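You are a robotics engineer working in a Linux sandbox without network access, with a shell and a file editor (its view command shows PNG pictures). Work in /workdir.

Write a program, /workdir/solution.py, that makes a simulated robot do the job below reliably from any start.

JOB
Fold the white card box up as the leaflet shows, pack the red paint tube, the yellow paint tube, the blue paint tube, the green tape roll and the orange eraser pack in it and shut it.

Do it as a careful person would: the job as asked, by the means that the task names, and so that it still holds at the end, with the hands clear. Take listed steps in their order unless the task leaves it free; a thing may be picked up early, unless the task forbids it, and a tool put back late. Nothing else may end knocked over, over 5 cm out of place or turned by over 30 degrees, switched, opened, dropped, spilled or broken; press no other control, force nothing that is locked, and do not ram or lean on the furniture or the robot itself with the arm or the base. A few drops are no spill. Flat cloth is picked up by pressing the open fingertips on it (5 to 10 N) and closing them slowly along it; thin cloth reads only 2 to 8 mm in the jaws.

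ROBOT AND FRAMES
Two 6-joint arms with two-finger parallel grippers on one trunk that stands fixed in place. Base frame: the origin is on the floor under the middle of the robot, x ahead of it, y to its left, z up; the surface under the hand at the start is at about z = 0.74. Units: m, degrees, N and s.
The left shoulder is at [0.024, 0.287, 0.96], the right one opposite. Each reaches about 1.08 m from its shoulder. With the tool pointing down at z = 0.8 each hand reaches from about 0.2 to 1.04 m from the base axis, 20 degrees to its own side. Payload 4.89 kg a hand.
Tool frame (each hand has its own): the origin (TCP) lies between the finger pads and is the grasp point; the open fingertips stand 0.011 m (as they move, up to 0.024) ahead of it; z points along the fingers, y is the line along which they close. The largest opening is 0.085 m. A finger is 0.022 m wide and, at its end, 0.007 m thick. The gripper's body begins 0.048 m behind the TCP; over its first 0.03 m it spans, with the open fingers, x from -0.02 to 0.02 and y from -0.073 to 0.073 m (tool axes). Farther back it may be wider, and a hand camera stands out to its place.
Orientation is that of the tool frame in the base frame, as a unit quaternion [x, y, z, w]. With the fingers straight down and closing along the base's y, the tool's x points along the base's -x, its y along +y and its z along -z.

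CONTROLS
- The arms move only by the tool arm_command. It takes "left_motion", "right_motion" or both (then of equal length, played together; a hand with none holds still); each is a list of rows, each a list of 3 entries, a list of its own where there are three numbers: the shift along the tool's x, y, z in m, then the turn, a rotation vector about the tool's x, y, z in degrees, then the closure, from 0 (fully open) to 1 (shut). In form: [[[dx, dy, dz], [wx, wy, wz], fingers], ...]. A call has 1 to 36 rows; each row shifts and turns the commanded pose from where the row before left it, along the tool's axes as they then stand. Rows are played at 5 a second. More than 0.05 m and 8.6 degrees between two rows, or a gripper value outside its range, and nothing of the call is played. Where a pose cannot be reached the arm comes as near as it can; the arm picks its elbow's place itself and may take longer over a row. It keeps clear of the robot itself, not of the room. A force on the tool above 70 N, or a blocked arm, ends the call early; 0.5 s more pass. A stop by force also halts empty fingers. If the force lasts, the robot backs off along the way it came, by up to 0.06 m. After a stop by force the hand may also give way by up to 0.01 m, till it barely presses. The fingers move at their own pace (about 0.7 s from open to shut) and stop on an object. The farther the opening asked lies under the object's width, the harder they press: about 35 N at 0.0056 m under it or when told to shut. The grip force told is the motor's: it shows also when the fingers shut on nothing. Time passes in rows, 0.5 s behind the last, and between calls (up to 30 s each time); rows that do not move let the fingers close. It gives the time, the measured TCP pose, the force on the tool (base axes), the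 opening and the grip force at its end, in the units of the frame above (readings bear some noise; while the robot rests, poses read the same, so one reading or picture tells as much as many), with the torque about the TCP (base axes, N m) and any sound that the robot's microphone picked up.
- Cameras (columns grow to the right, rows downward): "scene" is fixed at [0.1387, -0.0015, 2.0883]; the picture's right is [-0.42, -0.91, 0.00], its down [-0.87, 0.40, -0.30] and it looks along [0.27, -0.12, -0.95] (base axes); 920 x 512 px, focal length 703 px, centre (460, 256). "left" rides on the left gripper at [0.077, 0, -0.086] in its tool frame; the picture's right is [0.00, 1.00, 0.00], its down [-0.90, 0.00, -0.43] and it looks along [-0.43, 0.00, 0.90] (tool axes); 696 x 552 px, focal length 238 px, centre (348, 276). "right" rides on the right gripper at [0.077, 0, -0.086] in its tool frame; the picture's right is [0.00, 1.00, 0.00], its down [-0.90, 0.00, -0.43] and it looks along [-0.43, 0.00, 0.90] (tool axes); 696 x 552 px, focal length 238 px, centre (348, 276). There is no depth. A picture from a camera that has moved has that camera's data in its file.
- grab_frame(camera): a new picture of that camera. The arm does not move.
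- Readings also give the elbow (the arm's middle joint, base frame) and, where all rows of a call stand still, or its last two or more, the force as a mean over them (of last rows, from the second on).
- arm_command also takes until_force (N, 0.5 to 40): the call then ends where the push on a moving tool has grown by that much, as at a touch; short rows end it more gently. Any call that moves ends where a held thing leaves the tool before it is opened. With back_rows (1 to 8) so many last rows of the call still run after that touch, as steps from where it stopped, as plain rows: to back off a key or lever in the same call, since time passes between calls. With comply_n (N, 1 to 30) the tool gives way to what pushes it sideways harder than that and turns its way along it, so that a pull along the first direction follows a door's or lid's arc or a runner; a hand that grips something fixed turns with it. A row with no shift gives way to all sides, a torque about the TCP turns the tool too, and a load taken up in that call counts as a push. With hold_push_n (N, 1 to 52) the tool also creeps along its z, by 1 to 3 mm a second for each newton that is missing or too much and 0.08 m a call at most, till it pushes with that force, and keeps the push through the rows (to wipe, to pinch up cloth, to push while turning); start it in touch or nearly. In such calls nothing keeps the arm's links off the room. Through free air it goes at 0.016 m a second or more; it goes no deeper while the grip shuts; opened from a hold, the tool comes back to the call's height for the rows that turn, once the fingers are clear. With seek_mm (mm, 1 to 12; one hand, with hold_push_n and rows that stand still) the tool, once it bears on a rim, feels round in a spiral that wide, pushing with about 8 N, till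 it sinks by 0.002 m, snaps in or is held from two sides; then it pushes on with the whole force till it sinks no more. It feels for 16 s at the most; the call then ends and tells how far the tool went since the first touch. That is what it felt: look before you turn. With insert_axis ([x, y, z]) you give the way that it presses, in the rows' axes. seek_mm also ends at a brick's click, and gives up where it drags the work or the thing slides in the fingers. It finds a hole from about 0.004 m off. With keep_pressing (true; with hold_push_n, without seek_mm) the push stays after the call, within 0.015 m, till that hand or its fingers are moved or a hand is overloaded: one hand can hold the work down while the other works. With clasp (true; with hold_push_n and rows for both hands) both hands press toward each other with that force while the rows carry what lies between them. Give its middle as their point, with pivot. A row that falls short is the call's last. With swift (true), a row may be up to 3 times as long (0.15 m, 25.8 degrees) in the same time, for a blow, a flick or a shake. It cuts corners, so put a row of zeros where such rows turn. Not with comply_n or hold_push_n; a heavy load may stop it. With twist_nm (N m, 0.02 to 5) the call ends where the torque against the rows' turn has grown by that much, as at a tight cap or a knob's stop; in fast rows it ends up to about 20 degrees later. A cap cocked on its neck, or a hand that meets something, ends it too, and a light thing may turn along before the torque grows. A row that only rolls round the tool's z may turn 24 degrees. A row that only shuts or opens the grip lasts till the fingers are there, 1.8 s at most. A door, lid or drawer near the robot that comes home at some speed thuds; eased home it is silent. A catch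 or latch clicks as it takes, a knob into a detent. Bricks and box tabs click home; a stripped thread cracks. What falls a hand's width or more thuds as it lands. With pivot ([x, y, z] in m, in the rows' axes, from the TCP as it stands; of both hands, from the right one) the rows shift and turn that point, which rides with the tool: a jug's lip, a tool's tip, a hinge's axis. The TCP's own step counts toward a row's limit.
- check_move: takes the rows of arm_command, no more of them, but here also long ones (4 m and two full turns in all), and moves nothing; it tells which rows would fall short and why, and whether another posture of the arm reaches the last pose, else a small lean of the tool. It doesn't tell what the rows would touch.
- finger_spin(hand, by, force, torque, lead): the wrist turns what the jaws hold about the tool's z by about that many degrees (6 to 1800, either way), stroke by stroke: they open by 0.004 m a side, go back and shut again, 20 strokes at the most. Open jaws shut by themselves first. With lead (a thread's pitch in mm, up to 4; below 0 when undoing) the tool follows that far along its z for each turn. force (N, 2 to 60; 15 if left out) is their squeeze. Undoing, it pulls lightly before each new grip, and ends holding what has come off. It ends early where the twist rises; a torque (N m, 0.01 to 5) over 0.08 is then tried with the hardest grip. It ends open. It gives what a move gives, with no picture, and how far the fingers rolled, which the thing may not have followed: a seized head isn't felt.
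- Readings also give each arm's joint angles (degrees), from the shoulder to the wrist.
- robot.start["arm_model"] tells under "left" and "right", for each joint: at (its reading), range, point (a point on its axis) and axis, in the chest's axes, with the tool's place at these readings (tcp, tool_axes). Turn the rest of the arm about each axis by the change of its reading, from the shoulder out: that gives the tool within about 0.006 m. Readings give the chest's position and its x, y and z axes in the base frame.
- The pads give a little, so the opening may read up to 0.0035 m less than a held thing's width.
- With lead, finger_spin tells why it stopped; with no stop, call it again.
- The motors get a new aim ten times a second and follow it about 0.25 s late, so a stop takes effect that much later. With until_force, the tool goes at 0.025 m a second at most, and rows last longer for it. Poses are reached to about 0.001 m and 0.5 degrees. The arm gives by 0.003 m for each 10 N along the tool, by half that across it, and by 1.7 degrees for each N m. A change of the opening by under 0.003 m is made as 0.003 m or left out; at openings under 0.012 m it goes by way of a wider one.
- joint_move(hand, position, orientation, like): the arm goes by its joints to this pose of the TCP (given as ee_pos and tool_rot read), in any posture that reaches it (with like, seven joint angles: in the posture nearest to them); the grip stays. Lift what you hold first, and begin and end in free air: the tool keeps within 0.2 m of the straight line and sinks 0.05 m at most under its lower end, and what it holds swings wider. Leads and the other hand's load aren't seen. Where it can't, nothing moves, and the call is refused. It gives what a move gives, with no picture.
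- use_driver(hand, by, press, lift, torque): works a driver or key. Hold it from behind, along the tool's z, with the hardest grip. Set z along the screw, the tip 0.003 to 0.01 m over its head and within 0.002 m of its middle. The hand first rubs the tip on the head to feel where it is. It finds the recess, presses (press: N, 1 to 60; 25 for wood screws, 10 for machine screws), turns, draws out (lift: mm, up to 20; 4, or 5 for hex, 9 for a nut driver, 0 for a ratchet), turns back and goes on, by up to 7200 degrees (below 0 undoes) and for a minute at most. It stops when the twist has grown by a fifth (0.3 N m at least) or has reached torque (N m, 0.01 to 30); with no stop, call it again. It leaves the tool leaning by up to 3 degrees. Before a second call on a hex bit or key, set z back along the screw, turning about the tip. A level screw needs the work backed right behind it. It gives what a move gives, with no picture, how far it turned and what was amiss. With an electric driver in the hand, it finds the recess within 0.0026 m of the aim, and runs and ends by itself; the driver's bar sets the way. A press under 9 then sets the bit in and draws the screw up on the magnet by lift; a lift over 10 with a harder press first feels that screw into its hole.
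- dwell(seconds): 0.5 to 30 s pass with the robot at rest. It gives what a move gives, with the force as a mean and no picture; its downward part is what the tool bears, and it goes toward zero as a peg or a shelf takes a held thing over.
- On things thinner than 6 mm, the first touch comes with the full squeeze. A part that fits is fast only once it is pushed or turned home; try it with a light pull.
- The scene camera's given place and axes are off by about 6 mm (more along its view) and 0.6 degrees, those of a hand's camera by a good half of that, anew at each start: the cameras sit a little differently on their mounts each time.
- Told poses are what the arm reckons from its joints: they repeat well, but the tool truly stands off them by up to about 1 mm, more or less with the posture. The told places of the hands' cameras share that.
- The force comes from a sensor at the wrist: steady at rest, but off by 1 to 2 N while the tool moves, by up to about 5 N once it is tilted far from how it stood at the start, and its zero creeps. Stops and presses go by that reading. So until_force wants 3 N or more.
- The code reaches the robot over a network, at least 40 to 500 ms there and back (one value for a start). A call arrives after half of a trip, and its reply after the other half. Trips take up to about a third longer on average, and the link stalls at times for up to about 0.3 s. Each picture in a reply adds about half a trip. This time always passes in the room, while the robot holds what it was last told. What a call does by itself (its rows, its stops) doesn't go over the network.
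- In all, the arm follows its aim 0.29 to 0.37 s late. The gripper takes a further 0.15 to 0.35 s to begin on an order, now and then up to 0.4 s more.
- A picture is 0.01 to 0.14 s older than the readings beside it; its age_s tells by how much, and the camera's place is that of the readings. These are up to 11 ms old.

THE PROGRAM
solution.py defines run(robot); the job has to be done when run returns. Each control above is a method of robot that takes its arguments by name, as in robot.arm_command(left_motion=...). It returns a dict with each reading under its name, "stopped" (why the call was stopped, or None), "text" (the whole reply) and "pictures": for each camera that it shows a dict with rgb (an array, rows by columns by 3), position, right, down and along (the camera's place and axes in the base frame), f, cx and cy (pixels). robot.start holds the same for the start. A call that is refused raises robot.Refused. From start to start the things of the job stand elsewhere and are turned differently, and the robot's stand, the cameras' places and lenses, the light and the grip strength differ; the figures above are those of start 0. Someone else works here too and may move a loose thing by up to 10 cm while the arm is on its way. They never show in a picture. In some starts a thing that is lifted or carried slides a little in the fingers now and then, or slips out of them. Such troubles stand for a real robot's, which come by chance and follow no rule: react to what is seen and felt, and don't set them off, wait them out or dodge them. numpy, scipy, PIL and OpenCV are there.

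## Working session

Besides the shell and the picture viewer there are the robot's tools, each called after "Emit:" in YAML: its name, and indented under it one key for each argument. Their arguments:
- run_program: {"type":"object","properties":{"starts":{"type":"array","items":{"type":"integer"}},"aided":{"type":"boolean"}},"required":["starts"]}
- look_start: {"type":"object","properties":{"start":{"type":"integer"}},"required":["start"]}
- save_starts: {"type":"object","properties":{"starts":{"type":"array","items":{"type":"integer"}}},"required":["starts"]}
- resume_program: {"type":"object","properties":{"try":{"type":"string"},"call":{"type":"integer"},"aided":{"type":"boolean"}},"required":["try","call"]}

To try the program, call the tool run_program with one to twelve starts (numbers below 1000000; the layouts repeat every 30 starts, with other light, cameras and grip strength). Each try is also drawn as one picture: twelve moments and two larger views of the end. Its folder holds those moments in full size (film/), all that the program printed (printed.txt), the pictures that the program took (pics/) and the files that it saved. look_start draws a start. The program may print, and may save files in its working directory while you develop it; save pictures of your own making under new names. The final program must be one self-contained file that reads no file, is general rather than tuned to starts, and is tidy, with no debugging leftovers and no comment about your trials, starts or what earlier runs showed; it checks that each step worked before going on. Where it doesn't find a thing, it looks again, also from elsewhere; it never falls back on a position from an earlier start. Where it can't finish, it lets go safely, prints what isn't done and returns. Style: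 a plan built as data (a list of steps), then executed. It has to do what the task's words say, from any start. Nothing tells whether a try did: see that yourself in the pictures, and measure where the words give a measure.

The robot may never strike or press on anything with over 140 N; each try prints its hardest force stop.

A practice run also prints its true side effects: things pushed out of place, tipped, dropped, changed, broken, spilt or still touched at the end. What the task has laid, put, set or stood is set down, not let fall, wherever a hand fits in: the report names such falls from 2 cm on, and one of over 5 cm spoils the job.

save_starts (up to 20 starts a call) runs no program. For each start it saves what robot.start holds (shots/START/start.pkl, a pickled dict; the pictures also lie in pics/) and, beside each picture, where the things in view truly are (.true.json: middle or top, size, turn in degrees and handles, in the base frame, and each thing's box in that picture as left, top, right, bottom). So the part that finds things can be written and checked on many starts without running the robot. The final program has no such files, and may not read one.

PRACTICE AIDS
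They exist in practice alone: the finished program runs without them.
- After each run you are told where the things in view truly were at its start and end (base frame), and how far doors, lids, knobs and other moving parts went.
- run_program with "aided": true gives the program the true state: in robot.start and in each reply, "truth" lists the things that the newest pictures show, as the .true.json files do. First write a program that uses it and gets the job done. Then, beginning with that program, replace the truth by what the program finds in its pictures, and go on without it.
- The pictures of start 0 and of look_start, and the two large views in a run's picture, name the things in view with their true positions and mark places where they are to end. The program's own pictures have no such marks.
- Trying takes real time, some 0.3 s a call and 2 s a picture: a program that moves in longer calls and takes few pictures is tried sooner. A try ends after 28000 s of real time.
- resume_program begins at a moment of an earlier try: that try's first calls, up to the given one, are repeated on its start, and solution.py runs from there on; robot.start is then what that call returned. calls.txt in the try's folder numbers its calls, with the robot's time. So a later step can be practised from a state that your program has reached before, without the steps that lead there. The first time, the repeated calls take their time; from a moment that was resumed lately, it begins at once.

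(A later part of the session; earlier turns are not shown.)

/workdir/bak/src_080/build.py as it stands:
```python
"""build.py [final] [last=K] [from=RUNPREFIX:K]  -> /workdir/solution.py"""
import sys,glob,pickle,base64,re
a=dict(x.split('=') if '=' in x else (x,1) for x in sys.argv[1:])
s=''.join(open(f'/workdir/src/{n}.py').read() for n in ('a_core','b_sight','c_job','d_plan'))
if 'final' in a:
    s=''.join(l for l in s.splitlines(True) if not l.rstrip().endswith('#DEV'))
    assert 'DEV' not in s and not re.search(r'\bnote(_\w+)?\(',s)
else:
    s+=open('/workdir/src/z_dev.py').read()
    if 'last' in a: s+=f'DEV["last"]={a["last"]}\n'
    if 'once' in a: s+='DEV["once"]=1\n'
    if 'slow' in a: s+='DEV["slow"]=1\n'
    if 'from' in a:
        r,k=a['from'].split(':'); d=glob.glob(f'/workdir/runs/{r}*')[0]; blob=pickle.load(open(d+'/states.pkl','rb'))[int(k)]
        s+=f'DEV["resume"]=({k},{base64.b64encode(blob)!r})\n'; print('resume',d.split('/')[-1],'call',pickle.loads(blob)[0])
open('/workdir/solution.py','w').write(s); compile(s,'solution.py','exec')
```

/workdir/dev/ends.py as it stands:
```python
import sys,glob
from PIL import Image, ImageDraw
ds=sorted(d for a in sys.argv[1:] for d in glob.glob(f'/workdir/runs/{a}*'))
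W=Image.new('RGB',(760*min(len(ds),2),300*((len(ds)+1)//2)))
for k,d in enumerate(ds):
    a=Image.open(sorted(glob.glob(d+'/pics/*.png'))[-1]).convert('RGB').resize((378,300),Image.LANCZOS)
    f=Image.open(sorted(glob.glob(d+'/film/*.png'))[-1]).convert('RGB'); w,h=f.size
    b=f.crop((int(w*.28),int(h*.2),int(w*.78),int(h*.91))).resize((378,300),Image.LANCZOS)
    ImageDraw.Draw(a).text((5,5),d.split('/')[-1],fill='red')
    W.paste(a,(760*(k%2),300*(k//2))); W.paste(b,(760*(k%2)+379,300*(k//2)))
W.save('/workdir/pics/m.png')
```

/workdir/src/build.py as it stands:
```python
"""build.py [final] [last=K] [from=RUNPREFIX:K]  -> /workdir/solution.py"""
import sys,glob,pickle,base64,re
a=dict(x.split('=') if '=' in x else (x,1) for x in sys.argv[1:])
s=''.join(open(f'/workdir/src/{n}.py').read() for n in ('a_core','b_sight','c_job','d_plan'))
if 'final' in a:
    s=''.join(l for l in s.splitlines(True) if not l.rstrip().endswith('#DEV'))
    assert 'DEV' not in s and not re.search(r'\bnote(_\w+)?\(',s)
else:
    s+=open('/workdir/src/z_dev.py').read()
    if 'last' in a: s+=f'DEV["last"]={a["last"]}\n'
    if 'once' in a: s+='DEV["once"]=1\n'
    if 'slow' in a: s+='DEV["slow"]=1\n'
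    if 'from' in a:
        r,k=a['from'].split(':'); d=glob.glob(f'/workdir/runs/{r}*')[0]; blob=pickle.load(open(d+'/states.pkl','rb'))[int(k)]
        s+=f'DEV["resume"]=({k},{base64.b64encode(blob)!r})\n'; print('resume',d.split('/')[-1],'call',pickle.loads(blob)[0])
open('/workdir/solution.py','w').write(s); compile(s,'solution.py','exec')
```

```bash
cd /workdir; sed -n 620,900p src/c_job.py; cat src/d_plan.py
```

```text
        require(self.pinch_lid(hand, pinch), "the lid slipped out")

    def swing_lid(self):
        """Pries the flat lid ajar and carries its far edge up on a finger's flank, so that it stays at a slope."""
        arms, length = self.arms, LID_LENGTH + FLAP_LENGTH
        back, lid = (Crease(self.box.at(52, y, HALF_CARD), self.box.along(0, 1), self.box.along(0, -1))
                     for y in (BACK_HINGE, BACK_HINGE + BACK_LENGTH))
        self.rims.pop("lid", None)
        self.fly({"right": lid.corner(length + 7, 160)})
        if self.lift_edge("right", lid, length, (3.5, 4), 30):
            arms.move({"right": [lid.on_panel(30, length - 4, 9)] * 2 + [lid.on_panel(28, length + 6, 5)]},
                      speed=60, loaded=True)
        arms.move({"right": [lid.corner(length + 8, 60), lid.corner(length + 6, 6)]}, speed=120)
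        swing = [back.carrying(angle, 205) for angle in np.linspace(6, 90, 13)]
        arms.move({"right": swing + swing[:5:-1] + [back.carrying(40, 230)]}, speed=110, loaded=True)
        note("back"); note_box()  #DEV

    def raise_back(self):
        """Takes the lid by its edge and stands the back wall up by it."""
        arms = self.arms
        self.hold_tray("left", 48)
        self.ceiling = 240
        if "lid" in self.rims or not self.catch_lid("right"):
            self.swing_lid()
            require(self.catch_lid("right", [LID_LOW]), "the lid is not between the fingers")
        stand = [self.on_lid("right", slopes, self.pinch) for slopes in (LID_UPRIGHT, (70, 95), (80, 98), (100, 103))]
        arms.move({"right": stand[1:]}, speed=50, loaded=True)
        arms.wait(6)
        note(tip("right")); note_box()  #DEV
        arms.move({"right": stand[::-1]}, speed=50, loaded=True)
        require(arms.width("right") > 1, "the lid slipped out")

    def fold_wing(self, side):
        """One hand holds the lid upright while the other one sweeps a wing round onto its inside."""
        arms, hand = self.arms, "right" if side > 0 else "left"
        self.hold_lid(other(hand), NEAR_WING)

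        def pushing(a, gap=0.0):
            flat, inward = self.box.along(side, 0), self.box.along(0, -1)
            behind = HALF_CARD + HALF_TIP * abs(cos(a)) + FINGER * abs(sin(a)) + gap
            return way(self.box.at(side * 92.3, *along_lid(LID_UPRIGHT, 85)) + 28 * (cos(a) * flat + sin(a) * inward)
                       - behind * (cos(a) * inward - sin(a) * flat),
                       aim(-UP - 0.85 * flat + 0.22 * cos(a) * inward, inward))

        self.fly({hand: shifted(pushing(0, 12), self.box.along(45 * side, 0))})
        arms.move({hand: [pushing(0, 12)]})
        arms.move({hand: [pushing(a) for a in np.linspace(0, 172, 21)]}, speed=50)
        pushed, gape = arms.steady_force(hand, 6), arms.width(other(hand))
        note("over", tip(hand), tip(other(hand))); note_box()  #DEV
        arms.move({hand: [pushing(a) for a in np.linspace(172, 70, 7)[1:]] + [pushing(70, 25)]}, speed=80, loaded=True)
        resistance = (pushed - arms.steady_force(hand)) @ self.box.R
        note("resistance", resistance); note_box()  #DEV
        require(1 < gape < 6, "the lid gave way instead of the wing")
        require(resistance @ unit((side, -1, 0)) > 1, "the wing slipped off the finger")

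    def fold_flap(self):
        """Pinches the flap and twists it over, only so far that it will later spring against the front wall."""
        arms = self.arms
        self.hold_lid("left", ON_FLAP)

        def twisted(bend, pinch=ON_FLAP, opening=0.0):
            slopes = np.add(LID_UPRIGHT, np.subtract(LID_OPEN, LID_UPRIGHT) * min(bend / 50, 1))
            return self.on_lid("left", slopes, pinch, opening, bend)

        arms.move({"left": [twisted(bend) for bend in np.linspace(0, 103, 13)]}, speed=60, loaded=True)
        arms.wait(6)
        note("twist", tip("left")); note_box()  #DEV
        require(arms.width("left") > 1, "the flap slipped out")
        arms.move({"left": [twisted(bend) for bend in (90, 75, 60)] + [twisted(60, ON_FLAP, 25)] * 4
                   + [twisted(60, ON_FLAP._replace(beyond=60), 25)]}, speed=80, loaded=True)
        self.pinching = None
        note("released"); note_box()  #DEV
        self.rise()

    # ----- packing

    def hand_for(self, point):
        return "left" if point[1] > self.box.origin[1] else "right"

    def grasp_yaw(self, hand, name):
        """The camera's heading for a grasp: along the thing, or for a round one with most room for the fingers."""
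        place, thing = self.places[name], THINGS[name]
        home = heading(SHOULDER[hand] - place.origin)
        if thing.symmetry:
            return min((place.yaw, place.yaw + 180), key=lambda yaw: abs(wrap(yaw - home)))
        others = np.vstack([self.box.world(TRAY_RIM[:, :3] * (0.9, 0.9, 0))]
                           + [footprint(THINGS[key], at) for key, at in self.places.items() if key != name])

        def room(yaw):
            fingers = Frame(place.origin, yaw).world([(0, -40, 0), (0, 40, 0)])
            return min(60, np.linalg.norm(others[:, None] - fingers, axis=2).min()) - abs(yaw - home) / 100

        return max(home + np.arange(-90, 90, 15), key=room)

    def lower(self, hand, goal):
        """Goes down to `goal`, at last so slowly that a touch dents nothing. Tells whether it was stopped."""
        return self.arms.attempt({hand: [shifted(goal, height * UP) for height in range(20, -1, -2)]}, until_force=4.5)

    def pick(self, hand, name):
        """Takes a thing up, looking at it on the way down, and tells the heading that it is held at."""
        arms, thing = self.arms, THINGS[name]
        opening = thing.width + (9 if self.in_box(self.places[name]) else 20)

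        def over(height, opening=opening):
            return way(self.places[name].origin + height * UP, upright(level(self.grasp_yaw(hand, name))), opening)

        self.fly({hand: over(120), other(hand): self.aside(other(hand))})
        for height in (120, 58):
            arms.travel({hand: over(height)})
            seen = find_thing([self.look(hand)], thing, self.places[name].origin, height)
            note_thing(name, seen, height)  #DEV
            require(seen, f"the {name} is not where it was")
            self.places[name] = seen
        yaw = self.grasp_yaw(hand, name)
        arms.move({hand: [over(56)]}, speed=120)
        if self.lower(hand, over(4.5)):
            arms.move({hand: [shifted(arms.here(hand), 4 * UP)]})
        grasp = arms.here(hand)._replace(opening=thing.grip)
        arms.move({hand: [grasp] * 6})
        note("gripped", tip(hand), arms.state[hand + "_finger_force"]); note_thing(name, seen)  #DEV
        self.carrying = hand
        require(arms.grips(hand) and arms.width(hand) < thing.grip + 12, f"the {name} is not between the fingers")
        clear = 14 * unit(seen.origin - self.box.at(0, 50)) if "front" in self.rims else 0 * UP
        stop = arms.attempt({hand: [shifted(grasp, clear + height * UP) for height in (2, OVER_THINGS)]}, speed=100)
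        note("lifted", tip(hand), stop); note_thing(name, seen)  #DEV
        require(not stop and arms.grips(hand), f"the {name} slipped out")
        return yaw

    def bearing(self, hand, name, place, height):
        """The hand holds a thing this high over a place, with its length along the place's x."""
        axes = min((upright(place.along(s, 0)) for s in (1, -1)), key=lambda axes: abs(roll(hand, place.origin, axes)))
        return way(place.origin + height * UP, axes, THINGS[name].grip)

    def carry(self, hand, name, place):
        """Takes the held thing over a place, no higher than it has to be."""
        arms = self.arms
        crosses = any(self.in_box(Frame(point, 0), 75) for point in np.linspace(arms.tip(hand), place.origin, 30))
        goal = self.bearing(hand, name, place, OVER_WALLS if crosses else OVER_THINGS)
        lack = goal.place[2] - arms.pose(hand)[0][2]
        if lack > 5:
            stop = arms.attempt({hand: [shifted(arms.here(hand), lack * UP)]}, speed=100)
            require(not stop, f"the {name} slipped out")
        stop = arms.attempt({hand: arms.route(hand, goal)}, speed=160)
        note("carried", tip(hand), stop); note_thing(name, place)  #DEV
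        require(arms.grips(hand), f"the {name} slipped out")
        require(not stop, f"a move was stopped: {stop}")

    def put(self, hand, name, place, floor=0.0):
        """Sets the held thing down by feel, lets go and looks at it."""
        arms = self.arms
        self.carry(hand, name, place)
        self.lower(hand, self.bearing(hand, name, place, floor + 2))
        note("down", tip(hand), arms.state["stopped"]); note_thing(name, place)  #DEV
        require(arms.grips(hand), f"the {name} slipped out")
        require(arms.tip(hand)[2] < TABLE + floor + 30, f"the {name} landed on a wall")
        released = arms.here(hand)._replace(opening=arms.width(hand) + 7)
        arms.move({hand: [released] * 5 + [shifted(released, 30 * UP)]}, speed=60)
        self.carrying = None
        arms.move({hand: [shifted(released, 115 * UP)]})
        seen = find_thing([self.look(hand)], THINGS[name], place.origin, 40)
        note_thing(name, seen, "put")  #DEV
        self.places[name] = seen or place

    def in_box(self, place, margin=0.0):
        return "tray" in self.rims and (abs(self.box.local(place.origin)[:2]) - margin < (85, 52)).all()

    def pack(self, name):
        """Brings a thing into the box from the side, clear of the raised lid.

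        One that has fallen into the box is set in its slot if the fingers can get at it."""
        x, y, turned = THINGS[name].slot
        if name not in self.places:
            self.overlook("left")
            require(not self.find_things([name]) or not self.find_in_box([name]), f"the {name} is not found")
        hand = self.hand_for(self.places[name].origin)
        try:
            self.pick(hand, name)
        except Setback:
            if not self.in_box(self.places[name]):
                raise
            self.let_go()
            return
        beside = self.box.local(self.places[name].origin)[0]
        if abs(beside) > 100:
            self.carry(hand, name, Frame(self.box.at(np.clip(beside, -180, 180), 40), self.box.yaw + turned))
        self.carry(hand, name, Frame(self.box.at(x, 22), self.box.yaw + turned))
        self.sight_box(hand)
        self.put(hand, name, Frame(self.box.at(x, y), self.box.yaw + turned), CARD)
        require(self.in_box(self.places[name]), f"the {name} is not in the box")

    def check_contents(self):
        """Packs again what does not show in the box and turns up on the table."""
        missing = self.find_in_box(THINGS)
        lost = missing and self.find_things(missing, strict=True)
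        for name in missing:
            if name in lost:
                print(f"The {name} shows neither in the box nor on the table.")
            elif not self.in_box(self.places[name]):
                self.pack(name)

    # ----- shutting

    def ridge(self, ajar, bend, radius, opening=50.0, push=0.0):
        """Open fingers astride the flap's crease: the near one on the flap, the far one on the lid."""
        down = vec(-cos(ajar - bend), sin(ajar - bend))
        point = (vec(BACK_HINGE + push - LID_LENGTH * cos(ajar), 46.3 + LID_LENGTH * sin(ajar)) + radius * down
                 + HALF_CARD * vec(down[1], -down[0]))
        lean = np.degrees(np.arcsin((radius * sin(bend) + HALF_CARD * (1 - cos(bend))) / 50)) - ajar
        return self.near_finger(*point, lean if radius > 0 else 0, opening)

    def near_finger(self, y, z, lean, opening=50.0):
        across = self.box.along(1, 0)
        return way(self.box.at(0, y, z), turn(across, lean) @ upright(across), opening, (0, opening / 2))

    def shut(self):
        """Pushes the lid over, bends the flap in between two fingers and presses it down inside the front wall."""
        self.overlook("right")
        self.hold("left", (-88, -67, WALL_TOP), self.box.along(-1, 0), 35, self.box.along(0, 0),
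                  lambda: way(self.box.at(40, 0, 200), upright(self.box.along(1, 0))))
        arms, box = self.arms, self.box
        back = Crease(box.at(0, BACK_HINGE, HALF_CARD), box.along(0, 1), box.along(1, 0))
        lid = Crease(box.at(0, BACK_HINGE, 46.3), box.along(0, 1), box.along(1, 0))

        def backstop(x, y, z):
            away = unit(box.along(-1, 0.8))
            return touch(box.at(x, y, z), leaning(away, 35, -away), box.along(0, -1))

        self.fly({"right": back.carrying(48, 195)})
        arms.move({"right": [back.carrying(a, np.interp(a, (55, 90), (172, 160))) for a in range(50, 91, 10)]
                   + [lid.on_panel(a, np.interp(a, (100, 155), (98, 118)), np.interp(a, (90, 135), (20, 0)))
                      for a in (100, 112, 124, 135, 145, 155)]}, speed=80, loaded=True)
        note("lid over", tip("right")); note_box()  #DEV
        arms.move({"right": [self.ridge(27, 58, -1, opening) for opening in (*np.linspace(0, 50, 8), 50, 50)]
                   + [self.ridge(27, 58, 23)]}, speed=40, loaded=True)
        note("astride", tip("right")); note_box()  #DEV
        holder = arms.aimed["left"]
        arms.move({"left": [shifted(holder, 17 * UP), shifted(holder, box.along(-37, 0, 32))]}, speed=60, loaded=True)
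        self.holding = None
        arms.move({"left": [backstop(-140, 0, 70), backstop(-130, 90, 70), backstop(-15, 90, 32)]})
        arms.move({"left": [backstop(-15, 70.5, 32)]}, speed=30)
        note("backstop", tip("left")); note_box()  #DEV
        arms.move({"right": [self.ridge(ajar, bend, radius, push=push) for ajar, bend, radius, push in (
            (25, 85, 23, 3), (23, 103, 22, 5), (20, 106, 22, 5), (16, 104, 22, 5), (12, 101, 19, 4))]}, speed=30)
        note("in", tip("right")); note_box()  #DEV
        home = [self.near_finger(-63.5, height, lean) for height, lean in ((52, -1), (52, -5), (51.5, -6))]
        arms.move({"right": [self.ridge(8.5, 97, 13, push=1), *home]}, speed=30, loaded=True)
        arms.wait(6)
        note("pressed", tip("right")); note_box()  #DEV
        arms.move({"right": [shifted(arms.aimed["right"], 25 * UP)]}, speed=20, loaded=True)
        arms.move({"left": [backstop(-15, 90, 32)]}, speed=30)
        self.rise()
        note("clear"); note_box()  #DEV
        self.check_shut()

    def check_shut(self):
        """Seen at a slant, the table has to show just over the lid's far side and over its hinge."""
        self.fly({"left": self.aside("left"), "right": way(self.box.at(55, 37, 125), upright(self.box.along(0, -1)))})
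        self.arms.wait(5)
        view = self.look("right")
        for band in (patch(58, 66, -55, -20, -95)[:, ::-1], patch(-85, -35, 58, 66, 72)[:, (0, 2, 1)]):
            require(self.bare(view, band), "the lid has sprung open")
        tape, seen = view.read("green", self.box.world(patch(-85, 85, -55, 55, 20))[None])
        note("tape", seen.mean(), (tape * seen).mean())  #DEV
        require((tape * seen).mean() < 0.04, "the things still show")

    def stand_clear(self):
        self.fly({hand: self.aside(hand) for hand in HANDS})


# -------------------------------------------------------------------------------------------- plan

Step = namedtuple("Step", "what action arguments", defaults=[()])

PLAN = [
    Step("find the blank", Job.find_blank),
    *[Step(f"set up the {hand} camera", Job.calibrate, (hand,)) for hand in HANDS],
    Step("clear the way for folding", Job.clear_way),
    Step("stand the first side up", Job.raise_side, (0,)),
    Step("make room for the other folds", Job.shift_blank),
    Step("stand the second side up", Job.raise_side, (1,)),
    *[Step(f"fold the {which} side's {where} ear in", Job.fold_ear, (order, end))
      for order, which in ((1, "second"), (0, "first")) for end, where in ((1, "back"), (-1, "front"))],
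    Step("fold and lock the front wall", Job.fold_front),
    Step("clear the way for the lid", Job.clear_way),
    Step("square the tray up", Job.square_up),
    Step("stand the back wall and the lid up", Job.raise_back),
    Step("fold the lid's left wing", Job.fold_wing, (-1,)),
    Step("fold the lid's right wing", Job.fold_wing, (1,)),
    Step("fold the lid's flap", Job.fold_flap),
    *[Step(f"pack the {name}", Job.pack, (name,)) for name in THINGS],
    Step("check that all five things are in the box", Job.check_contents),
    Step("shut the lid", Job.shut),
    Step("take the hands away", Job.stand_clear),
]


TRIES = 4


def carry_out(job, step):
    """Does a step, and after a setback lets go and does it again. Tells whether it is done."""
    for _ in range(TRIES):
        try:
            step.action(job, *step.arguments)
            return True
        except (Setback, job.robot.Refused, ValueError) as setback:
            print(f"{step.what}: {setback}")
            note("FAILED", setback)  #DEV
            job.places.clear()
            job.let_go()
            if DEV.get("once"): return False  #DEV
    return False


def run(robot):
    robot = Spy(robot)  #DEV
    job = Job(robot)
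    for number, step in enumerate(PLAN):
        if not begin(job, number, step): continue  #DEV
        if not carry_out(job, step):
            print("Not done:", "; ".join(step.what for step in PLAN[number:]))
            return
```

```bash
cd /workdir; cat src/a_core.py; python3 src/build.py final; awk 'length>120' solution.py | wc -l; python3 -m pyflakes solution.py 2>/dev/null; grep -n "DEV\|note(" solution.py | head; cp solution.py bak/final_090.py
```

```text
"""Folds a mailer box from its flat blank, packs five things in it and shuts it.

Lengths are in mm and angles in degrees. The box's own frame has its origin under the middle of
its floor, with x towards its right side and y towards its lid.
"""
from collections import namedtuple

import cv2
import numpy as np
from scipy.optimize import least_squares
from scipy.spatial import KDTree
from scipy.spatial.transform import Rotation

HANDS = ("left", "right")
AHEAD, LEFT, UP = np.eye(3)
SHOULDER = {"left": np.array([24.0, 287.0, 0.0]), "right": np.array([24.0, -287.0, 0.0])}
ARM_ROOTS = np.array([(60.0, 420.0), (60.0, -420.0)])
FULL_OPENING = 85.3
HALF_TIP = 11.0
FINGER = 6.7
ROLL_LIMIT = 160.0
OUT_OF_REACH = "out of reach"


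class Setback(Exception):
    """A step did not have the effect that it should have."""


def require(condition, complaint):
    if not condition:
        raise Setback(complaint)


# ---------------------------------------------------------------------------------------- geometry

def vec(*parts):
    return np.array(parts, float)


def unit(v):
    return np.asarray(v, float) / np.linalg.norm(v)


def sin(degrees):
    return np.sin(np.radians(degrees))


def cos(degrees):
    return np.cos(np.radians(degrees))


def wrap(degrees):
    return (degrees + 180.0) % 360.0 - 180.0


def heading(v):
    return np.degrees(np.arctan2(v[1], v[0]))


def level(degrees):
    return vec(cos(degrees), sin(degrees), 0)


def turn(axis, degrees):
    return Rotation.from_rotvec(unit(axis) * np.radians(degrees)).as_matrix()


def angle_between(a, b):
    return np.degrees(Rotation.from_matrix(a.T @ b).magnitude())


class Frame:
    """A place on the table and a turn about the vertical."""

    def __init__(self, origin, yaw):
        self.origin, self.yaw, self.R = np.asarray(origin, float), float(yaw), turn(UP, yaw)

    def at(self, x, y, z=0.0):
        return self.origin + self.along(x, y, z)

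    def along(self, x, y, z=0.0):
        return self.R @ vec(x, y, z)

    def world(self, points):
        return self.origin + np.asarray(points, float) @ self.R.T

    def local(self, points):
        return (np.asarray(points, float) - self.origin) @ self.R

    def gap(self, other, reach):
        """How far a point within `reach` of the origin may differ between the two frames."""
        return np.linalg.norm((self.origin - other.origin)[:2]) + reach * np.radians(abs(wrap(self.yaw - other.yaw)))


# -------------------------------------------------------------------------------------------- arms

Way = namedtuple("Way", "place axes opening")


def other(hand):
    return HANDS[hand == "left"]


def own_side(hand):
    return LEFT if hand == "left" else -LEFT


def aim(fingers, camera):
    """Tool axes with the fingers along one direction and the camera on the side of the other."""
    z = unit(fingers)
    x = unit(camera - z * np.dot(z, camera))
    return np.column_stack([x, np.cross(z, x), z])


def upright(camera):
    return aim(-UP, camera)


def leaning(away, lean, camera):
    return aim(-sin(lean) * away - cos(lean) * UP, camera)


def tip_length(opening):
    return 24.2 - 61.0 * (1 - np.sqrt(1 - ((opening / 2 - 5) / 61.0) ** 2))


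def way(point, axes, opening=0.0, offset=(0.0, 0.0)):
    """The waypoint that puts a point of the fingertips' end plane on `point`."""
    return Way(point - axes @ vec(*offset, tip_length(opening)), axes, opening)


def touch(point, axes, toward):
    """The waypoint that puts on `point` the corner of the shut fingertips that is foremost `toward`."""
    return way(point, axes, 0.0, np.sign(np.round(axes.T @ toward, 2))[:2] * (HALF_TIP, FINGER))


def shifted(waypoint, by):
    return waypoint._replace(place=waypoint.place + by)


def roll(hand, place, axes):
    """The last joint's angle: how far the camera stands round from facing the hand's shoulder."""
    camera = Rotation.align_vectors([-UP], [axes[:, 2]])[0].apply(axes[:, 0])
    return wrap(heading(camera) - heading(SHOULDER[hand] - place))


class Arms:
    """Both arms, driven through waypoints in the base frame."""

    def __init__(self, robot):
        self.robot, self.state, self.clicks = robot, robot.start, 0
        self.aimed = {hand: Way(*self.pose(hand), min(self.width(hand), FULL_OPENING)) for hand in HANDS}

    def pose(self, hand):
        return (1000 * np.array(self.state[hand + "_ee_pos"]),
                Rotation.from_quat(self.state[hand + "_tool_rot"]).as_matrix())

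    def here(self, hand):
        return Way(*self.pose(hand), self.aimed[hand].opening)

    def tip(self, hand):
        place, axes = self.pose(hand)
        return place + axes[:, 2] * tip_length(self.width(hand))

    def width(self, hand):
        return 1000 * self.state[hand + "_width"]

    def grips(self, hand):
        return self.state[hand + "_finger_force"] > 1.5

    def force(self, hand):
        return np.array(self.state[hand + "_contact_force"])

    def _take(self, reply):
        self.state = reply
        self.clicks += reply["text"].partition("heard")[2].partition("\n")[0].count("click")

    def wait(self, seconds):
        self._take(self.robot.dwell(seconds=seconds))

    def steady_force(self, hand, seconds=0.6):
        self.wait(seconds)
        return self.force(hand)

    def _rows(self, paths, speed, spin):
        now = {hand: self.aimed[hand] for hand in paths}
        rows = {hand: [] for hand in paths}
        for i in range(max(map(len, paths.values()))):
            goal = {hand: path[min(i, len(path) - 1)] for hand, path in paths.items()}
            count = max(int(np.ceil(max(5 * np.linalg.norm(goal[hand].place - now[hand].place) / speed,
                                        5 * angle_between(now[hand].axes, goal[hand].axes) / spin, 0.5)))
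                        for hand in paths)
            for hand in paths:
                a, b = now[hand], goal[hand]
                twist = Rotation.from_matrix(a.axes.T @ b.axes).as_rotvec()
                rows[hand] += [Way(a.place + (b.place - a.place) * t,
                                   a.axes @ Rotation.from_rotvec(twist * t).as_matrix(),
                                   a.opening + (b.opening - a.opening) * t) for t in np.arange(1, count + 1) / count]
            now = goal
        return rows

    def _play(self, rows, options):
        motion = {}
        for hand, ways in rows.items():
            motion[hand + "_motion"] = [
                [(a.axes.T @ (b.place - a.place) / 1000).tolist(),
                 Rotation.from_matrix(a.axes.T @ b.axes).as_rotvec(degrees=True).tolist(),
                 float(np.clip(1 - b.opening / FULL_OPENING, 0, 1))] for a, b in zip([self.aimed[hand]] + ways, ways)]
        self._take(self.robot.arm_command(**motion, **options))
        stop = self.state["stopped"] or (OUT_OF_REACH if "short by" in self.state["text"] else None)
        for hand, ways in rows.items():
            self.aimed[hand] = Way(*self.pose(hand), ways[-1].opening) if stop else ways[-1]
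        return stop

    def _near(self, hand, waypoint):
        place, axes = self.pose(hand)
        return np.linalg.norm(place - waypoint.place) < 4 and angle_between(axes, waypoint.axes) < 10

    def _off_aim(self, hand):
        return np.linalg.norm(self.aimed[hand].place - self.pose(hand)[0])

    def _lost_aim(self, hand):
        """Whether a hand stands farther off its aim than the force on it explains."""
        force = np.linalg.norm(self.force(hand))
        return self._off_aim(hand) > np.clip(force, 2, 3 + force / 2)

    def attempt(self, paths, speed=230.0, spin=42.0, loaded=False, **options):
        """Plays a path for each hand and tells why they stopped early, if they did.

        A free hand starts from where it is; a `loaded` one from the aim that it is pushed off.
        A stop also ends the push of a hand that stands still, so that push is taken up again."""
        for hand in paths:
            if self._lost_aim(hand) or not loaded and self._off_aim(hand) < 2:
                self.aimed[hand] = self.here(hand)
        rows = self._rows(paths, speed, spin)
        for first in range(0, max(map(len, rows.values())), 36):
            stop = self._play({hand: ways[first:first + 36] for hand, ways in rows.items()}, options)
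            if stop:
                for hand in set(HANDS) - set(paths):
                    if self._lost_aim(hand):
                        note("restore", hand)  #DEV
                        self.attempt({hand: [self.aimed[hand]]}, speed=30)
                return stop
        return None

    def move(self, paths, **options):
        """Plays the paths to their end, or all but. Card that slips from between the fingers is no reason to stop."""
        stop = self.attempt(paths, **options)
        if stop and "left the tool" in stop:
            nearest = {hand: int(np.argmin([np.linalg.norm(w.place - self.pose(hand)[0]) for w in path]))
                       for hand, path in paths.items()}
            stop = self.attempt({hand: path[nearest[hand]:] for hand, path in paths.items()}, **options)
        require(not stop or stop == OUT_OF_REACH and all(self._near(hand, path[-1]) for hand, path in paths.items()),
                f"a move was stopped: {stop}")

    def route(self, hand, goal):
        """Two waypoints to `goal` that turn the wrist the way round that it can go."""
        place, axes = self.pose(hand)
        middle = (place + goal.place) / 2
        halfway = (roll(hand, place, axes) + roll(hand, goal.place, goal.axes)) / 2
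        camera = level(heading(SHOULDER[hand] - middle) + halfway)
        return [Way(middle, aim(axes[:, 2] + goal.axes[:, 2], camera), goal.opening), goal]

    def travel(self, goals, **options):
        self.move({hand: self.route(hand, goal) for hand, goal in goals.items()}, **options)


0
```

Emit:
run_program:
  starts: [320,344,306,377,419,451]

```text
start 320: the program ran to its end; ended at 1046 s after 444 calls; force stops 0; side effects: none; picture: runs/090_start320/film.png
truly, at the start (base frame, m): white card box middle [0.486, -0.094, 0.741], turned -104.0 degrees; red paint tube middle [0.505, 0.25, 0.75], turned -136.0 degrees; white card box inside top [0.487, -0.094, 0.743], turned -104.0 degrees; yellow paint tube middle [0.378, 0.244, 0.75], turned 99.0 degrees; blue paint tube middle [0.664, 0.146, 0.75], turned 13.0 degrees; green tape roll middle [0.336, -0.257, 0.749], turned -78.0 degrees; orange eraser pack middle [0.421, -0.357, 0.749], turned 170.0 degrees; white card box right back ear middle [0.546, -0.231, 0.741], turned to 0.0 degrees (shut 90.0, open 0.0); white card box right lid wing middle [0.635, -0.243, 0.741], turned to 0.0 degrees (shut 90.0, open 0.0); brass post bar middle [0.592, 0.362, 0.778], turned -90.0 degrees; leather washer middle [0.535, 0.362, 0.758], turned 90.0 degrees; white card box right side middle [0.457, -0.21, 0.741], turned to 0.0 degrees (shut 90.0, open 0.0); leather washer middle [0.485, 0.362, 0.758], turned 90.0 degrees; fittings board middle [0.495, 0.362, 0.749], turned -90.0 degrees; brass thumb nut middle [0.435, 0.362, 0.754], turned 90.0 degrees; white card box left side middle [0.514, 0.022, 0.741], turned to 0.0 degrees (shut 90.0, open 0.0)
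truly, at the end (base frame, m): white card box middle [0.45, -0.06, 0.741], turned -90.0 degrees; red paint tube middle [0.453, 0.005, 0.753], turned 177.0 degrees; white card box inside top [0.452, -0.06, 0.743], turned -90.0 degrees; yellow paint tube middle [0.458, -0.03, 0.753], turned 179.0 degrees; blue paint tube middle [0.448, -0.121, 0.753], turned -1.0 degrees; green tape roll middle [0.485, -0.079, 0.752], turned 14.0 degrees; orange eraser pack middle [0.426, -0.077, 0.752], turned -91.0 degrees; purple journal section middle [0.461, 0.505, 0.756], turned -90.0 degrees; drying rest middle [0.505, 0.505, 0.747], turned -90.0 degrees; brass thumb nut middle [0.385, 0.362, 0.754], turned 90.0 degrees; brass thumb nut middle [0.435, 0.362, 0.754], turned 90.0 degrees; red journal section middle [0.549, 0.505, 0.756], turned -90.0 degrees; leather washer middle [0.485, 0.362, 0.758], turned 90.0 degrees; fittings board middle [0.495, 0.362, 0.749], turned -90.0 degrees; leather washer middle [0.535, 0.362, 0.758], turned 90.0 degrees; brass post bar middle [0.592, 0.362, 0.778], turned -90.0 degrees
truly, parts that move: white card box right back ear turns from 90 (shut) to 0 (open) degrees: 0 at the start, -41.1 to 159.1 on the way, 89.4 at the end; white card box right lid wing turns from 90 (shut) to 0 (open) degrees: 0 at the start, 0 to 163 on the way, 96.2 at the end; white card box right side turns from 90 (shut) to 0 (open) degrees: 0 at the start, 0 to 149.7 on the way, 90.8 at the end; white card box left side turns from 90 (shut) to 0 (open) degrees: 0 at the start, 0 to 151.5 on the way, 91.3 at the end; white card box back wall turns from 90 (shut) to 0 (open) degrees: -0 at the start, -0 to 90 on the way, 87.3 at the end; white card box lid turns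 from 90 (shut) to 0 (open) degrees: -0 at the start, -0 to 93.7 on the way, 93.7 at the end; white card box front wall turns from 90 (shut) to 0 (open) degrees: -0 at the start, -0 to 92 on the way, 89.3 at the end; white card box wall top turns from 90 (shut) to 0 (open) degrees: -0 at the start, -0 to 98.1 on the way, 90 at the end
clear the way for folding: the blue paint tube is not between the fingers

start 344: the program ran to its end; ended at 813 s after 400 calls; force stops 0; side effects: none; picture: runs/090_start344/film.png
truly, at the start (base frame, m): white card box middle [0.672, 0.092, 0.741], turned -82.0 degrees; red paint tube middle [0.508, 0.343, 0.75], turned -31.0 degrees; white card box inside top [0.674, 0.092, 0.743], turned -82.0 degrees; yellow paint tube middle [0.803, 0.292, 0.75], turned -173.0 degrees; blue paint tube middle [0.656, 0.393, 0.75], turned -4.0 degrees; green tape roll middle [0.644, -0.186, 0.749], turned 0.0 degrees; orange eraser pack middle [0.535, -0.131, 0.749], turned -40.0 degrees; leather washer middle [0.635, 0.512, 0.758], turned 90.0 degrees; leather washer middle [0.685, 0.512, 0.758], turned 90.0 degrees; brass post bar middle [0.742, 0.512, 0.778], turned -90.0 degrees; brass thumb nut middle [0.585, 0.512, 0.754], turned 90.0 degrees; fittings board middle [0.645, 0.512, 0.749], turned -90.0 degrees; brass thumb nut middle [0.535, 0.512, 0.754], turned 90.0 degrees; white card box left side middle [0.656, 0.21, 0.741], turned to 0.0 degrees (shut 90.0, open 0.0); white card box left back ear middle [0.746, 0.222, 0.741], turned to 0.0 degrees (shut 90.0, open 0.0); white card box left front ear middle [0.563, 0.196, 0.741], turned to -0.0 degrees (shut 90.0, open 0.0)
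truly, at the end (base frame, m): white card box middle [0.534, 0.026, 0.741], turned -90.0 degrees; red paint tube middle [0.534, 0.094, 0.753], turned -1.0 degrees; white card box inside top [0.536, 0.026, 0.743], turned -90.0 degrees; yellow paint tube middle [0.539, 0.054, 0.753], turned -179.0 degrees; blue paint tube middle [0.533, -0.035, 0.753], turned -1.0 degrees; green tape roll middle [0.571, 0.011, 0.752], turned 78.0 degrees; orange eraser pack middle [0.511, 0.01, 0.752], turned 89.0 degrees; brass thumb nut middle [0.535, 0.512, 0.754], turned 90.0 degrees; brass thumb nut middle [0.585, 0.512, 0.754], turned 90.0 degrees; orange journal section middle [0.523, 0.655, 0.756], turned -90.0 degrees; leather washer middle [0.635, 0.512, 0.758], turned 90.0 degrees; fittings board middle [0.645, 0.512, 0.749], turned -90.0 degrees; purple journal section middle [0.611, 0.655, 0.756], turned -90.0 degrees; leather washer middle [0.685, 0.512, 0.758], turned 90.0 degrees; drying rest middle [0.655, 0.655, 0.747], turned -90.0 degrees; red journal section middle [0.699, 0.655, 0.756], turned -90.0 degrees
truly, parts that move: white card box left side turns from 90 (shut) to 0 (open) degrees: 0 at the start, 0 to 148.2 on the way, 89.9 at the end; white card box left back ear turns from 90 (shut) to 0 (open) degrees: 0 at the start, -35 to 162.2 on the way, 89.4 at the end; white card box left front ear turns from 90 (shut) to 0 (open) degrees: -0 at the start, -35 to 153.7 on the way, 89.6 at the end; white card box right front ear turns from 90 (shut) to 0 (open) degrees: -0 at the start, -31.7 to 150.6 on the way, 89.6 at the end; white card box front wall turns from 90 (shut) to 0 (open) degrees: -0 at the start, -0 to 92.5 on the way, 89.3 at the end; white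 card box wall top turns from 90 (shut) to 0 (open) degrees: -0 at the start, -0 to 97.6 on the way, 89.7 at the end; white card box right side turns from 90 (shut) to 0 (open) degrees: 0 at the start, 0 to 147.5 on the way, 89.7 at the end; white card box inner wall turns from 90 (shut) to 0 (open) degrees: 0 at the start, -1.1 to 107.1 on the way, 89.4 at the end

start 306: the program ran to its end; ended at 938 s after 432 calls; force stops 0; side effects: none; picture: runs/090_start306/film.png
truly, at the start (base frame, m): white card box middle [0.495, 0.14, 0.741], turned -104.0 degrees; red paint tube middle [0.381, 0.356, 0.75], turned -67.0 degrees; white card box inside top [0.497, 0.14, 0.743], turned -104.0 degrees; yellow paint tube middle [0.682, 0.32, 0.75], turned -71.0 degrees; blue paint tube middle [0.601, 0.427, 0.75], turned 3.0 degrees; green tape roll middle [0.359, -0.057, 0.749], turned 152.0 degrees; orange eraser pack middle [0.449, -0.129, 0.749], turned -76.0 degrees; brass post bar middle [0.592, 0.512, 0.778], turned -90.0 degrees; leather washer middle [0.535, 0.512, 0.758], turned 90.0 degrees; leather washer middle [0.485, 0.512, 0.758], turned 90.0 degrees; fittings board middle [0.495, 0.512, 0.749], turned -90.0 degrees; red journal section middle [0.549, 0.655, 0.756], turned -90.0 degrees; brass thumb nut middle [0.435, 0.512, 0.754], turned 90.0 degrees; pink journal section middle [0.637, 0.655, 0.756], turned -90.0 degrees; white card box right back ear middle [0.556, 0.003, 0.741], turned to 0.0 degrees (shut 90.0, open 0.0); drying rest middle [0.505, 0.655, 0.747], turned -90.0 degrees
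truly, at the end (base frame, m): white card box middle [0.444, 0.064, 0.741], turned -91.0 degrees; red paint tube middle [0.444, 0.131, 0.753], turned -3.0 degrees; white card box inside top [0.446, 0.064, 0.743], turned -91.0 degrees; yellow paint tube middle [0.444, 0.093, 0.753], turned -1.0 degrees; blue paint tube middle [0.441, 0.003, 0.753], turned 0.0 degrees; green tape roll middle [0.483, 0.047, 0.752], turned -137.0 degrees; orange eraser pack middle [0.421, 0.046, 0.752], turned -91.0 degrees; brass thumb nut middle [0.385, 0.512, 0.754], turned 90.0 degrees; brass thumb nut middle [0.435, 0.512, 0.754], turned 90.0 degrees; leather washer middle [0.485, 0.512, 0.758], turned 90.0 degrees; fittings board middle [0.495, 0.512, 0.749], turned -90.0 degrees; leather washer middle [0.535, 0.512, 0.758], turned 90.0 degrees; orange journal section middle [0.373, 0.655, 0.756], turned -90.0 degrees; purple journal section middle [0.461, 0.655, 0.756], turned -90.0 degrees; brass post bar middle [0.592, 0.512, 0.778], turned -90.0 degrees; drying rest middle [0.505, 0.655, 0.747], turned -90.0 degrees
truly, parts that move: white card box right back ear turns from 90 (shut) to 0 (open) degrees: 0 at the start, -39.4 to 159.7 on the way, 89.4 at the end; white card box left side turns from 90 (shut) to 0 (open) degrees: 0 at the start, 0 to 150.7 on the way, 89.6 at the end; white card box left back ear turns from 90 (shut) to 0 (open) degrees: 0 at the start, -45 to 160.6 on the way, 89.4 at the end; white card box left front ear turns from 90 (shut) to 0 (open) degrees: -0 at the start, -45 to 154.5 on the way, 89.6 at the end; white card box left lid wing turns from 90 (shut) to 0 (open) degrees: 0 at the start, 0 to 165.3 on the way, 97.7 at the end; white card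 box back wall turns from 90 (shut) to 0 (open) degrees: -0 at the start, -0.1 to 90.6 on the way, 87.3 at the end; white card box front wall turns from 90 (shut) to 0 (open) degrees: -0 at the start, -0 to 92.1 on the way, 89.3 at the end; white card box right lid wing turns from 90 (shut) to 0 (open) degrees: 0 at the start, 0 to 165.4 on the way, 97.7 at the end

start 377: the program ran to its end; ended at 803 s after 410 calls; force stops 0; side effects: none; picture: runs/090_start377/film.png
truly, at the start (base frame, m): white card box middle [0.543, -0.002, 0.741], turned -119.0 degrees; red paint tube middle [0.499, 0.32, 0.75], turned -172.0 degrees; white card box inside top [0.545, -0.002, 0.743], turned -119.0 degrees; yellow paint tube middle [0.692, 0.276, 0.75], turned -41.0 degrees; blue paint tube middle [0.384, 0.198, 0.75], turned -176.0 degrees; green tape roll middle [0.358, -0.198, 0.749], turned 57.0 degrees; orange eraser pack middle [0.508, -0.241, 0.749], turned -175.0 degrees; brass post bar middle [0.592, 0.412, 0.778], turned -90.0 degrees; white card box right lid wing middle [0.647, -0.185, 0.741], turned to 0.0 degrees (shut 90.0, open 0.0); white card box right back ear middle [0.564, -0.15, 0.741], turned to 0.0 degrees (shut 90.0, open 0.0); leather washer middle [0.535, 0.412, 0.758], turned 90.0 degrees; white card box right side middle [0.485, -0.105, 0.741], turned to 0.0 degrees (shut 90.0, open 0.0); white card box lid middle [0.698, -0.089, 0.741], turned to -0.0 degrees (shut 90.0, open 0.0); white card box back wall middle [0.623, -0.047, 0.741], turned to -0.0 degrees (shut 90.0, open 0.0); pink journal section middle [0.637, 0.555, 0.756], turned -90.0 degrees; leather washer middle [0.485, 0.412, 0.758], turned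 90.0 degrees
truly, at the end (base frame, m): white card box middle [0.444, -0.015, 0.741], turned -90.0 degrees; red paint tube middle [0.447, 0.05, 0.753], turned 180.0 degrees; white card box inside top [0.446, -0.015, 0.743], turned -90.0 degrees; yellow paint tube middle [0.444, 0.014, 0.753], turned 1.0 degrees; blue paint tube middle [0.45, -0.076, 0.753], turned -178.0 degrees; green tape roll middle [0.485, -0.032, 0.752], turned 137.0 degrees; orange eraser pack middle [0.422, -0.032, 0.752], turned -90.0 degrees; orange journal section middle [0.373, 0.555, 0.756], turned -90.0 degrees; purple journal section middle [0.461, 0.555, 0.756], turned -90.0 degrees; brass thumb nut middle [0.385, 0.412, 0.754], turned 90.0 degrees; brass thumb nut middle [0.435, 0.412, 0.754], turned 90.0 degrees; leather washer middle [0.485, 0.412, 0.758], turned 90.0 degrees; drying rest middle [0.505, 0.555, 0.747], turned -90.0 degrees; fittings board middle [0.495, 0.412, 0.749], turned -90.0 degrees; leather washer middle [0.535, 0.412, 0.758], turned 90.0 degrees; red journal section middle [0.549, 0.555, 0.756], turned -90.0 degrees
truly, parts that move: white card box right lid wing turns from 90 (shut) to 0 (open) degrees: 0 at the start, 0 to 166.3 on the way, 97.9 at the end; white card box right back ear turns from 90 (shut) to 0 (open) degrees: 0 at the start, -49.1 to 156.5 on the way, 89.4 at the end; white card box right side turns from 90 (shut) to 0 (open) degrees: 0 at the start, 0 to 151.8 on the way, 90.7 at the end; white card box lid turns from 90 (shut) to 0 (open) degrees: -0 at the start, -0 to 94 on the way, 94 at the end; white card box back wall turns from 90 (shut) to 0 (open) degrees: -0 at the start, -0.1 to 89.7 on the way, 87.3 at the end; white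 card box left front ear turns from 90 (shut) to 0 (open) degrees: -0 at the start, -40.3 to 154.1 on the way, 89.6 at the end; white card box front wall turns from 90 (shut) to 0 (open) degrees: -0 at the start, -0 to 91.8 on the way, 89.4 at the end; white card box wall top turns from 90 (shut) to 0 (open) degrees: -0 at the start, -0 to 97.6 on the way, 92.4 at the end
clear the way for folding: the green tape roll is not between the fingers

start 419: the program ran to its end; ended at 915 s after 448 calls; force stops 0; side effects: none; picture: runs/090_start419/film.png
truly, at the start (base frame, m): white card box middle [0.627, 0.048, 0.741], turned 79.0 degrees; red paint tube middle [0.396, 0.295, 0.75], turned 77.0 degrees; white card box inside top [0.626, 0.048, 0.743], turned 79.0 degrees; yellow paint tube middle [0.796, 0.211, 0.75], turned 110.0 degrees; blue paint tube middle [0.528, 0.276, 0.75], turned -81.0 degrees; green tape roll middle [0.6, -0.188, 0.749], turned -84.0 degrees; orange eraser pack middle [0.449, -0.132, 0.749], turned 84.0 degrees; leather washer middle [0.535, 0.412, 0.758], turned 90.0 degrees; leather washer middle [0.585, 0.412, 0.758], turned 90.0 degrees; brass thumb nut middle [0.485, 0.412, 0.754], turned 90.0 degrees; brass post bar middle [0.642, 0.412, 0.778], turned -90.0 degrees; fittings board middle [0.545, 0.412, 0.749], turned -90.0 degrees; white card box right back ear middle [0.561, 0.182, 0.741], turned to 0.0 degrees (shut 90.0, open 0.0); white card box right lid wing middle [0.471, 0.19, 0.741], turned to 0.0 degrees (shut 90.0, open 0.0); brass thumb nut middle [0.435, 0.412, 0.754], turned 90.0 degrees; white card box right side middle [0.65, 0.165, 0.741], turned to 0.0 degrees (shut 90.0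, open 0.0)
truly, at the end (base frame, m): white card box middle [0.452, -0.014, 0.741], turned -90.0 degrees; red paint tube middle [0.45, 0.051, 0.753], turned 0.0 degrees; white card box inside top [0.454, -0.014, 0.743], turned -90.0 degrees; yellow paint tube middle [0.457, 0.015, 0.753], turned 178.0 degrees; blue paint tube middle [0.45, -0.076, 0.753], turned 0.0 degrees; green tape roll middle [0.49, -0.031, 0.752], turned 3.0 degrees; orange eraser pack middle [0.428, -0.031, 0.752], turned 90.0 degrees; orange journal section middle [0.423, 0.555, 0.756], turned -90.0 degrees; brass thumb nut middle [0.435, 0.412, 0.754], turned 90.0 degrees; purple journal section middle [0.511, 0.555, 0.756], turned -90.0 degrees; brass thumb nut middle [0.485, 0.412, 0.754], turned 90.0 degrees; leather washer middle [0.535, 0.412, 0.758], turned 90.0 degrees; drying rest middle [0.555, 0.555, 0.747], turned -90.0 degrees; fittings board middle [0.545, 0.412, 0.749], turned -90.0 degrees; leather washer middle [0.585, 0.412, 0.758], turned 90.0 degrees; red journal section middle [0.599, 0.555, 0.756], turned -90.0 degrees
truly, parts that move: white card box right back ear turns from 90 (shut) to 0 (open) degrees: 0 at the start, -43.2 to 160.3 on the way, 90.2 at the end; white card box right lid wing turns from 90 (shut) to 0 (open) degrees: 0 at the start, 0 to 165.4 on the way, 97.6 at the end; white card box right side turns from 90 (shut) to 0 (open) degrees: 0 at the start, 0 to 150.3 on the way, 90.7 at the end; white card box left side turns from 90 (shut) to 0 (open) degrees: 0 at the start, 0 to 151.3 on the way, 90.9 at the end; white card box left back ear turns from 90 (shut) to 0 (open) degrees: 0 at the start, -47.4 to 161.9 on the way, 90.2 at the end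; white card box front wall turns from 90 (shut) to 0 (open) degrees: -0 at the start, -0.1 to 92.6 on the way, 89.4 at the end; white card box back wall turns from 90 (shut) to 0 (open) degrees: -0 at the start, -0 to 90.7 on the way, 87.4 at the end; white card box wall top turns from 90 (shut) to 0 (open) degrees: -0 at the start, -0 to 97.9 on the way, 91.7 at the end

start 451: the program ran to its end; ended at 1005 s after 428 calls; force stops 0; side effects: none; picture: runs/090_start451/film.png
truly, at the start (base frame, m): white card box middle [0.63, -0.017, 0.741], turned -91.0 degrees; red paint tube middle [0.558, 0.167, 0.75], turned -161.0 degrees; white card box inside top [0.631, -0.017, 0.743], turned -91.0 degrees; yellow paint tube middle [0.579, 0.262, 0.75], turned 31.0 degrees; blue paint tube middle [0.79, 0.311, 0.75], turned 148.0 degrees; green tape roll middle [0.501, -0.303, 0.749], turned -47.0 degrees; orange eraser pack middle [0.605, -0.234, 0.749], turned 153.0 degrees; white card box right side middle [0.628, -0.136, 0.741], turned to 0.0 degrees (shut 90.0, open 0.0); white card box right back ear middle [0.72, -0.137, 0.741], turned to 0.0 degrees (shut 90.0, open 0.0); white card box right front ear middle [0.534, -0.135, 0.741], turned to -0.0 degrees (shut 90.0, open 0.0); leather washer middle [0.585, 0.412, 0.758], turned 90.0 degrees; brass thumb nut middle [0.535, 0.412, 0.754], turned 90.0 degrees; leather washer middle [0.635, 0.412, 0.758], turned 90.0 degrees; white card box left front ear middle [0.537, 0.103, 0.741], turned to -0.0 degrees (shut 90.0, open 0.0); fittings board middle [0.595, 0.412, 0.749], turned -90.0 degrees; brass thumb nut middle [0.485, 0.412, 0.754], turned 90.0 degrees
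truly, at the end (base frame, m): white card box middle [0.491, -0.009, 0.741], turned -90.0 degrees; red paint tube middle [0.496, 0.059, 0.753], turned -179.0 degrees; white card box inside top [0.493, -0.009, 0.743], turned -90.0 degrees; yellow paint tube middle [0.489, 0.02, 0.753], turned -1.0 degrees; blue paint tube middle [0.494, -0.07, 0.753], turned 178.0 degrees; green tape roll middle [0.53, -0.026, 0.752], turned 44.0 degrees; orange eraser pack middle [0.47, -0.026, 0.752], turned -91.0 degrees; orange journal section middle [0.473, 0.555, 0.756], turned -90.0 degrees; brass thumb nut middle [0.485, 0.412, 0.754], turned 90.0 degrees; brass thumb nut middle [0.535, 0.412, 0.754], turned 90.0 degrees; purple journal section middle [0.561, 0.555, 0.756], turned -90.0 degrees; leather washer middle [0.585, 0.412, 0.758], turned 90.0 degrees; drying rest middle [0.605, 0.555, 0.747], turned -90.0 degrees; fittings board middle [0.595, 0.412, 0.749], turned -90.0 degrees; leather washer middle [0.635, 0.412, 0.758], turned 90.0 degrees; red journal section middle [0.649, 0.555, 0.756], turned -90.0 degrees
truly, parts that move: white card box right side turns from 90 (shut) to 0 (open) degrees: 0 at the start, 0 to 149.4 on the way, 89.8 at the end; white card box right back ear turns from 90 (shut) to 0 (open) degrees: 0 at the start, -39.9 to 156.9 on the way, 89.6 at the end; white card box right front ear turns from 90 (shut) to 0 (open) degrees: -0 at the start, -40 to 150.9 on the way, 89.6 at the end; white card box left front ear turns from 90 (shut) to 0 (open) degrees: -0 at the start, -45.2 to 152.9 on the way, 89.6 at the end; white card box front wall turns from 90 (shut) to 0 (open) degrees: -0 at the start, -0 to 91.8 on the way, 89.4 at the end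; white card box back wall turns from 90 (shut) to 0 (open) degrees: -0 at the start, -0.2 to 90.3 on the way, 87.4 at the end; white card box wall top turns from 90 (shut) to 0 (open) degrees: -0 at the start, -0 to 97.7 on the way, 93.9 at the end; white card box left side turns from 90 (shut) to 0 (open) degrees: 0 at the start, 0 to 150.8 on the way, 89.8 at the end
```

```bash
cd /workdir; python3 dev/ends.py 090
```

```text
(no output)
```

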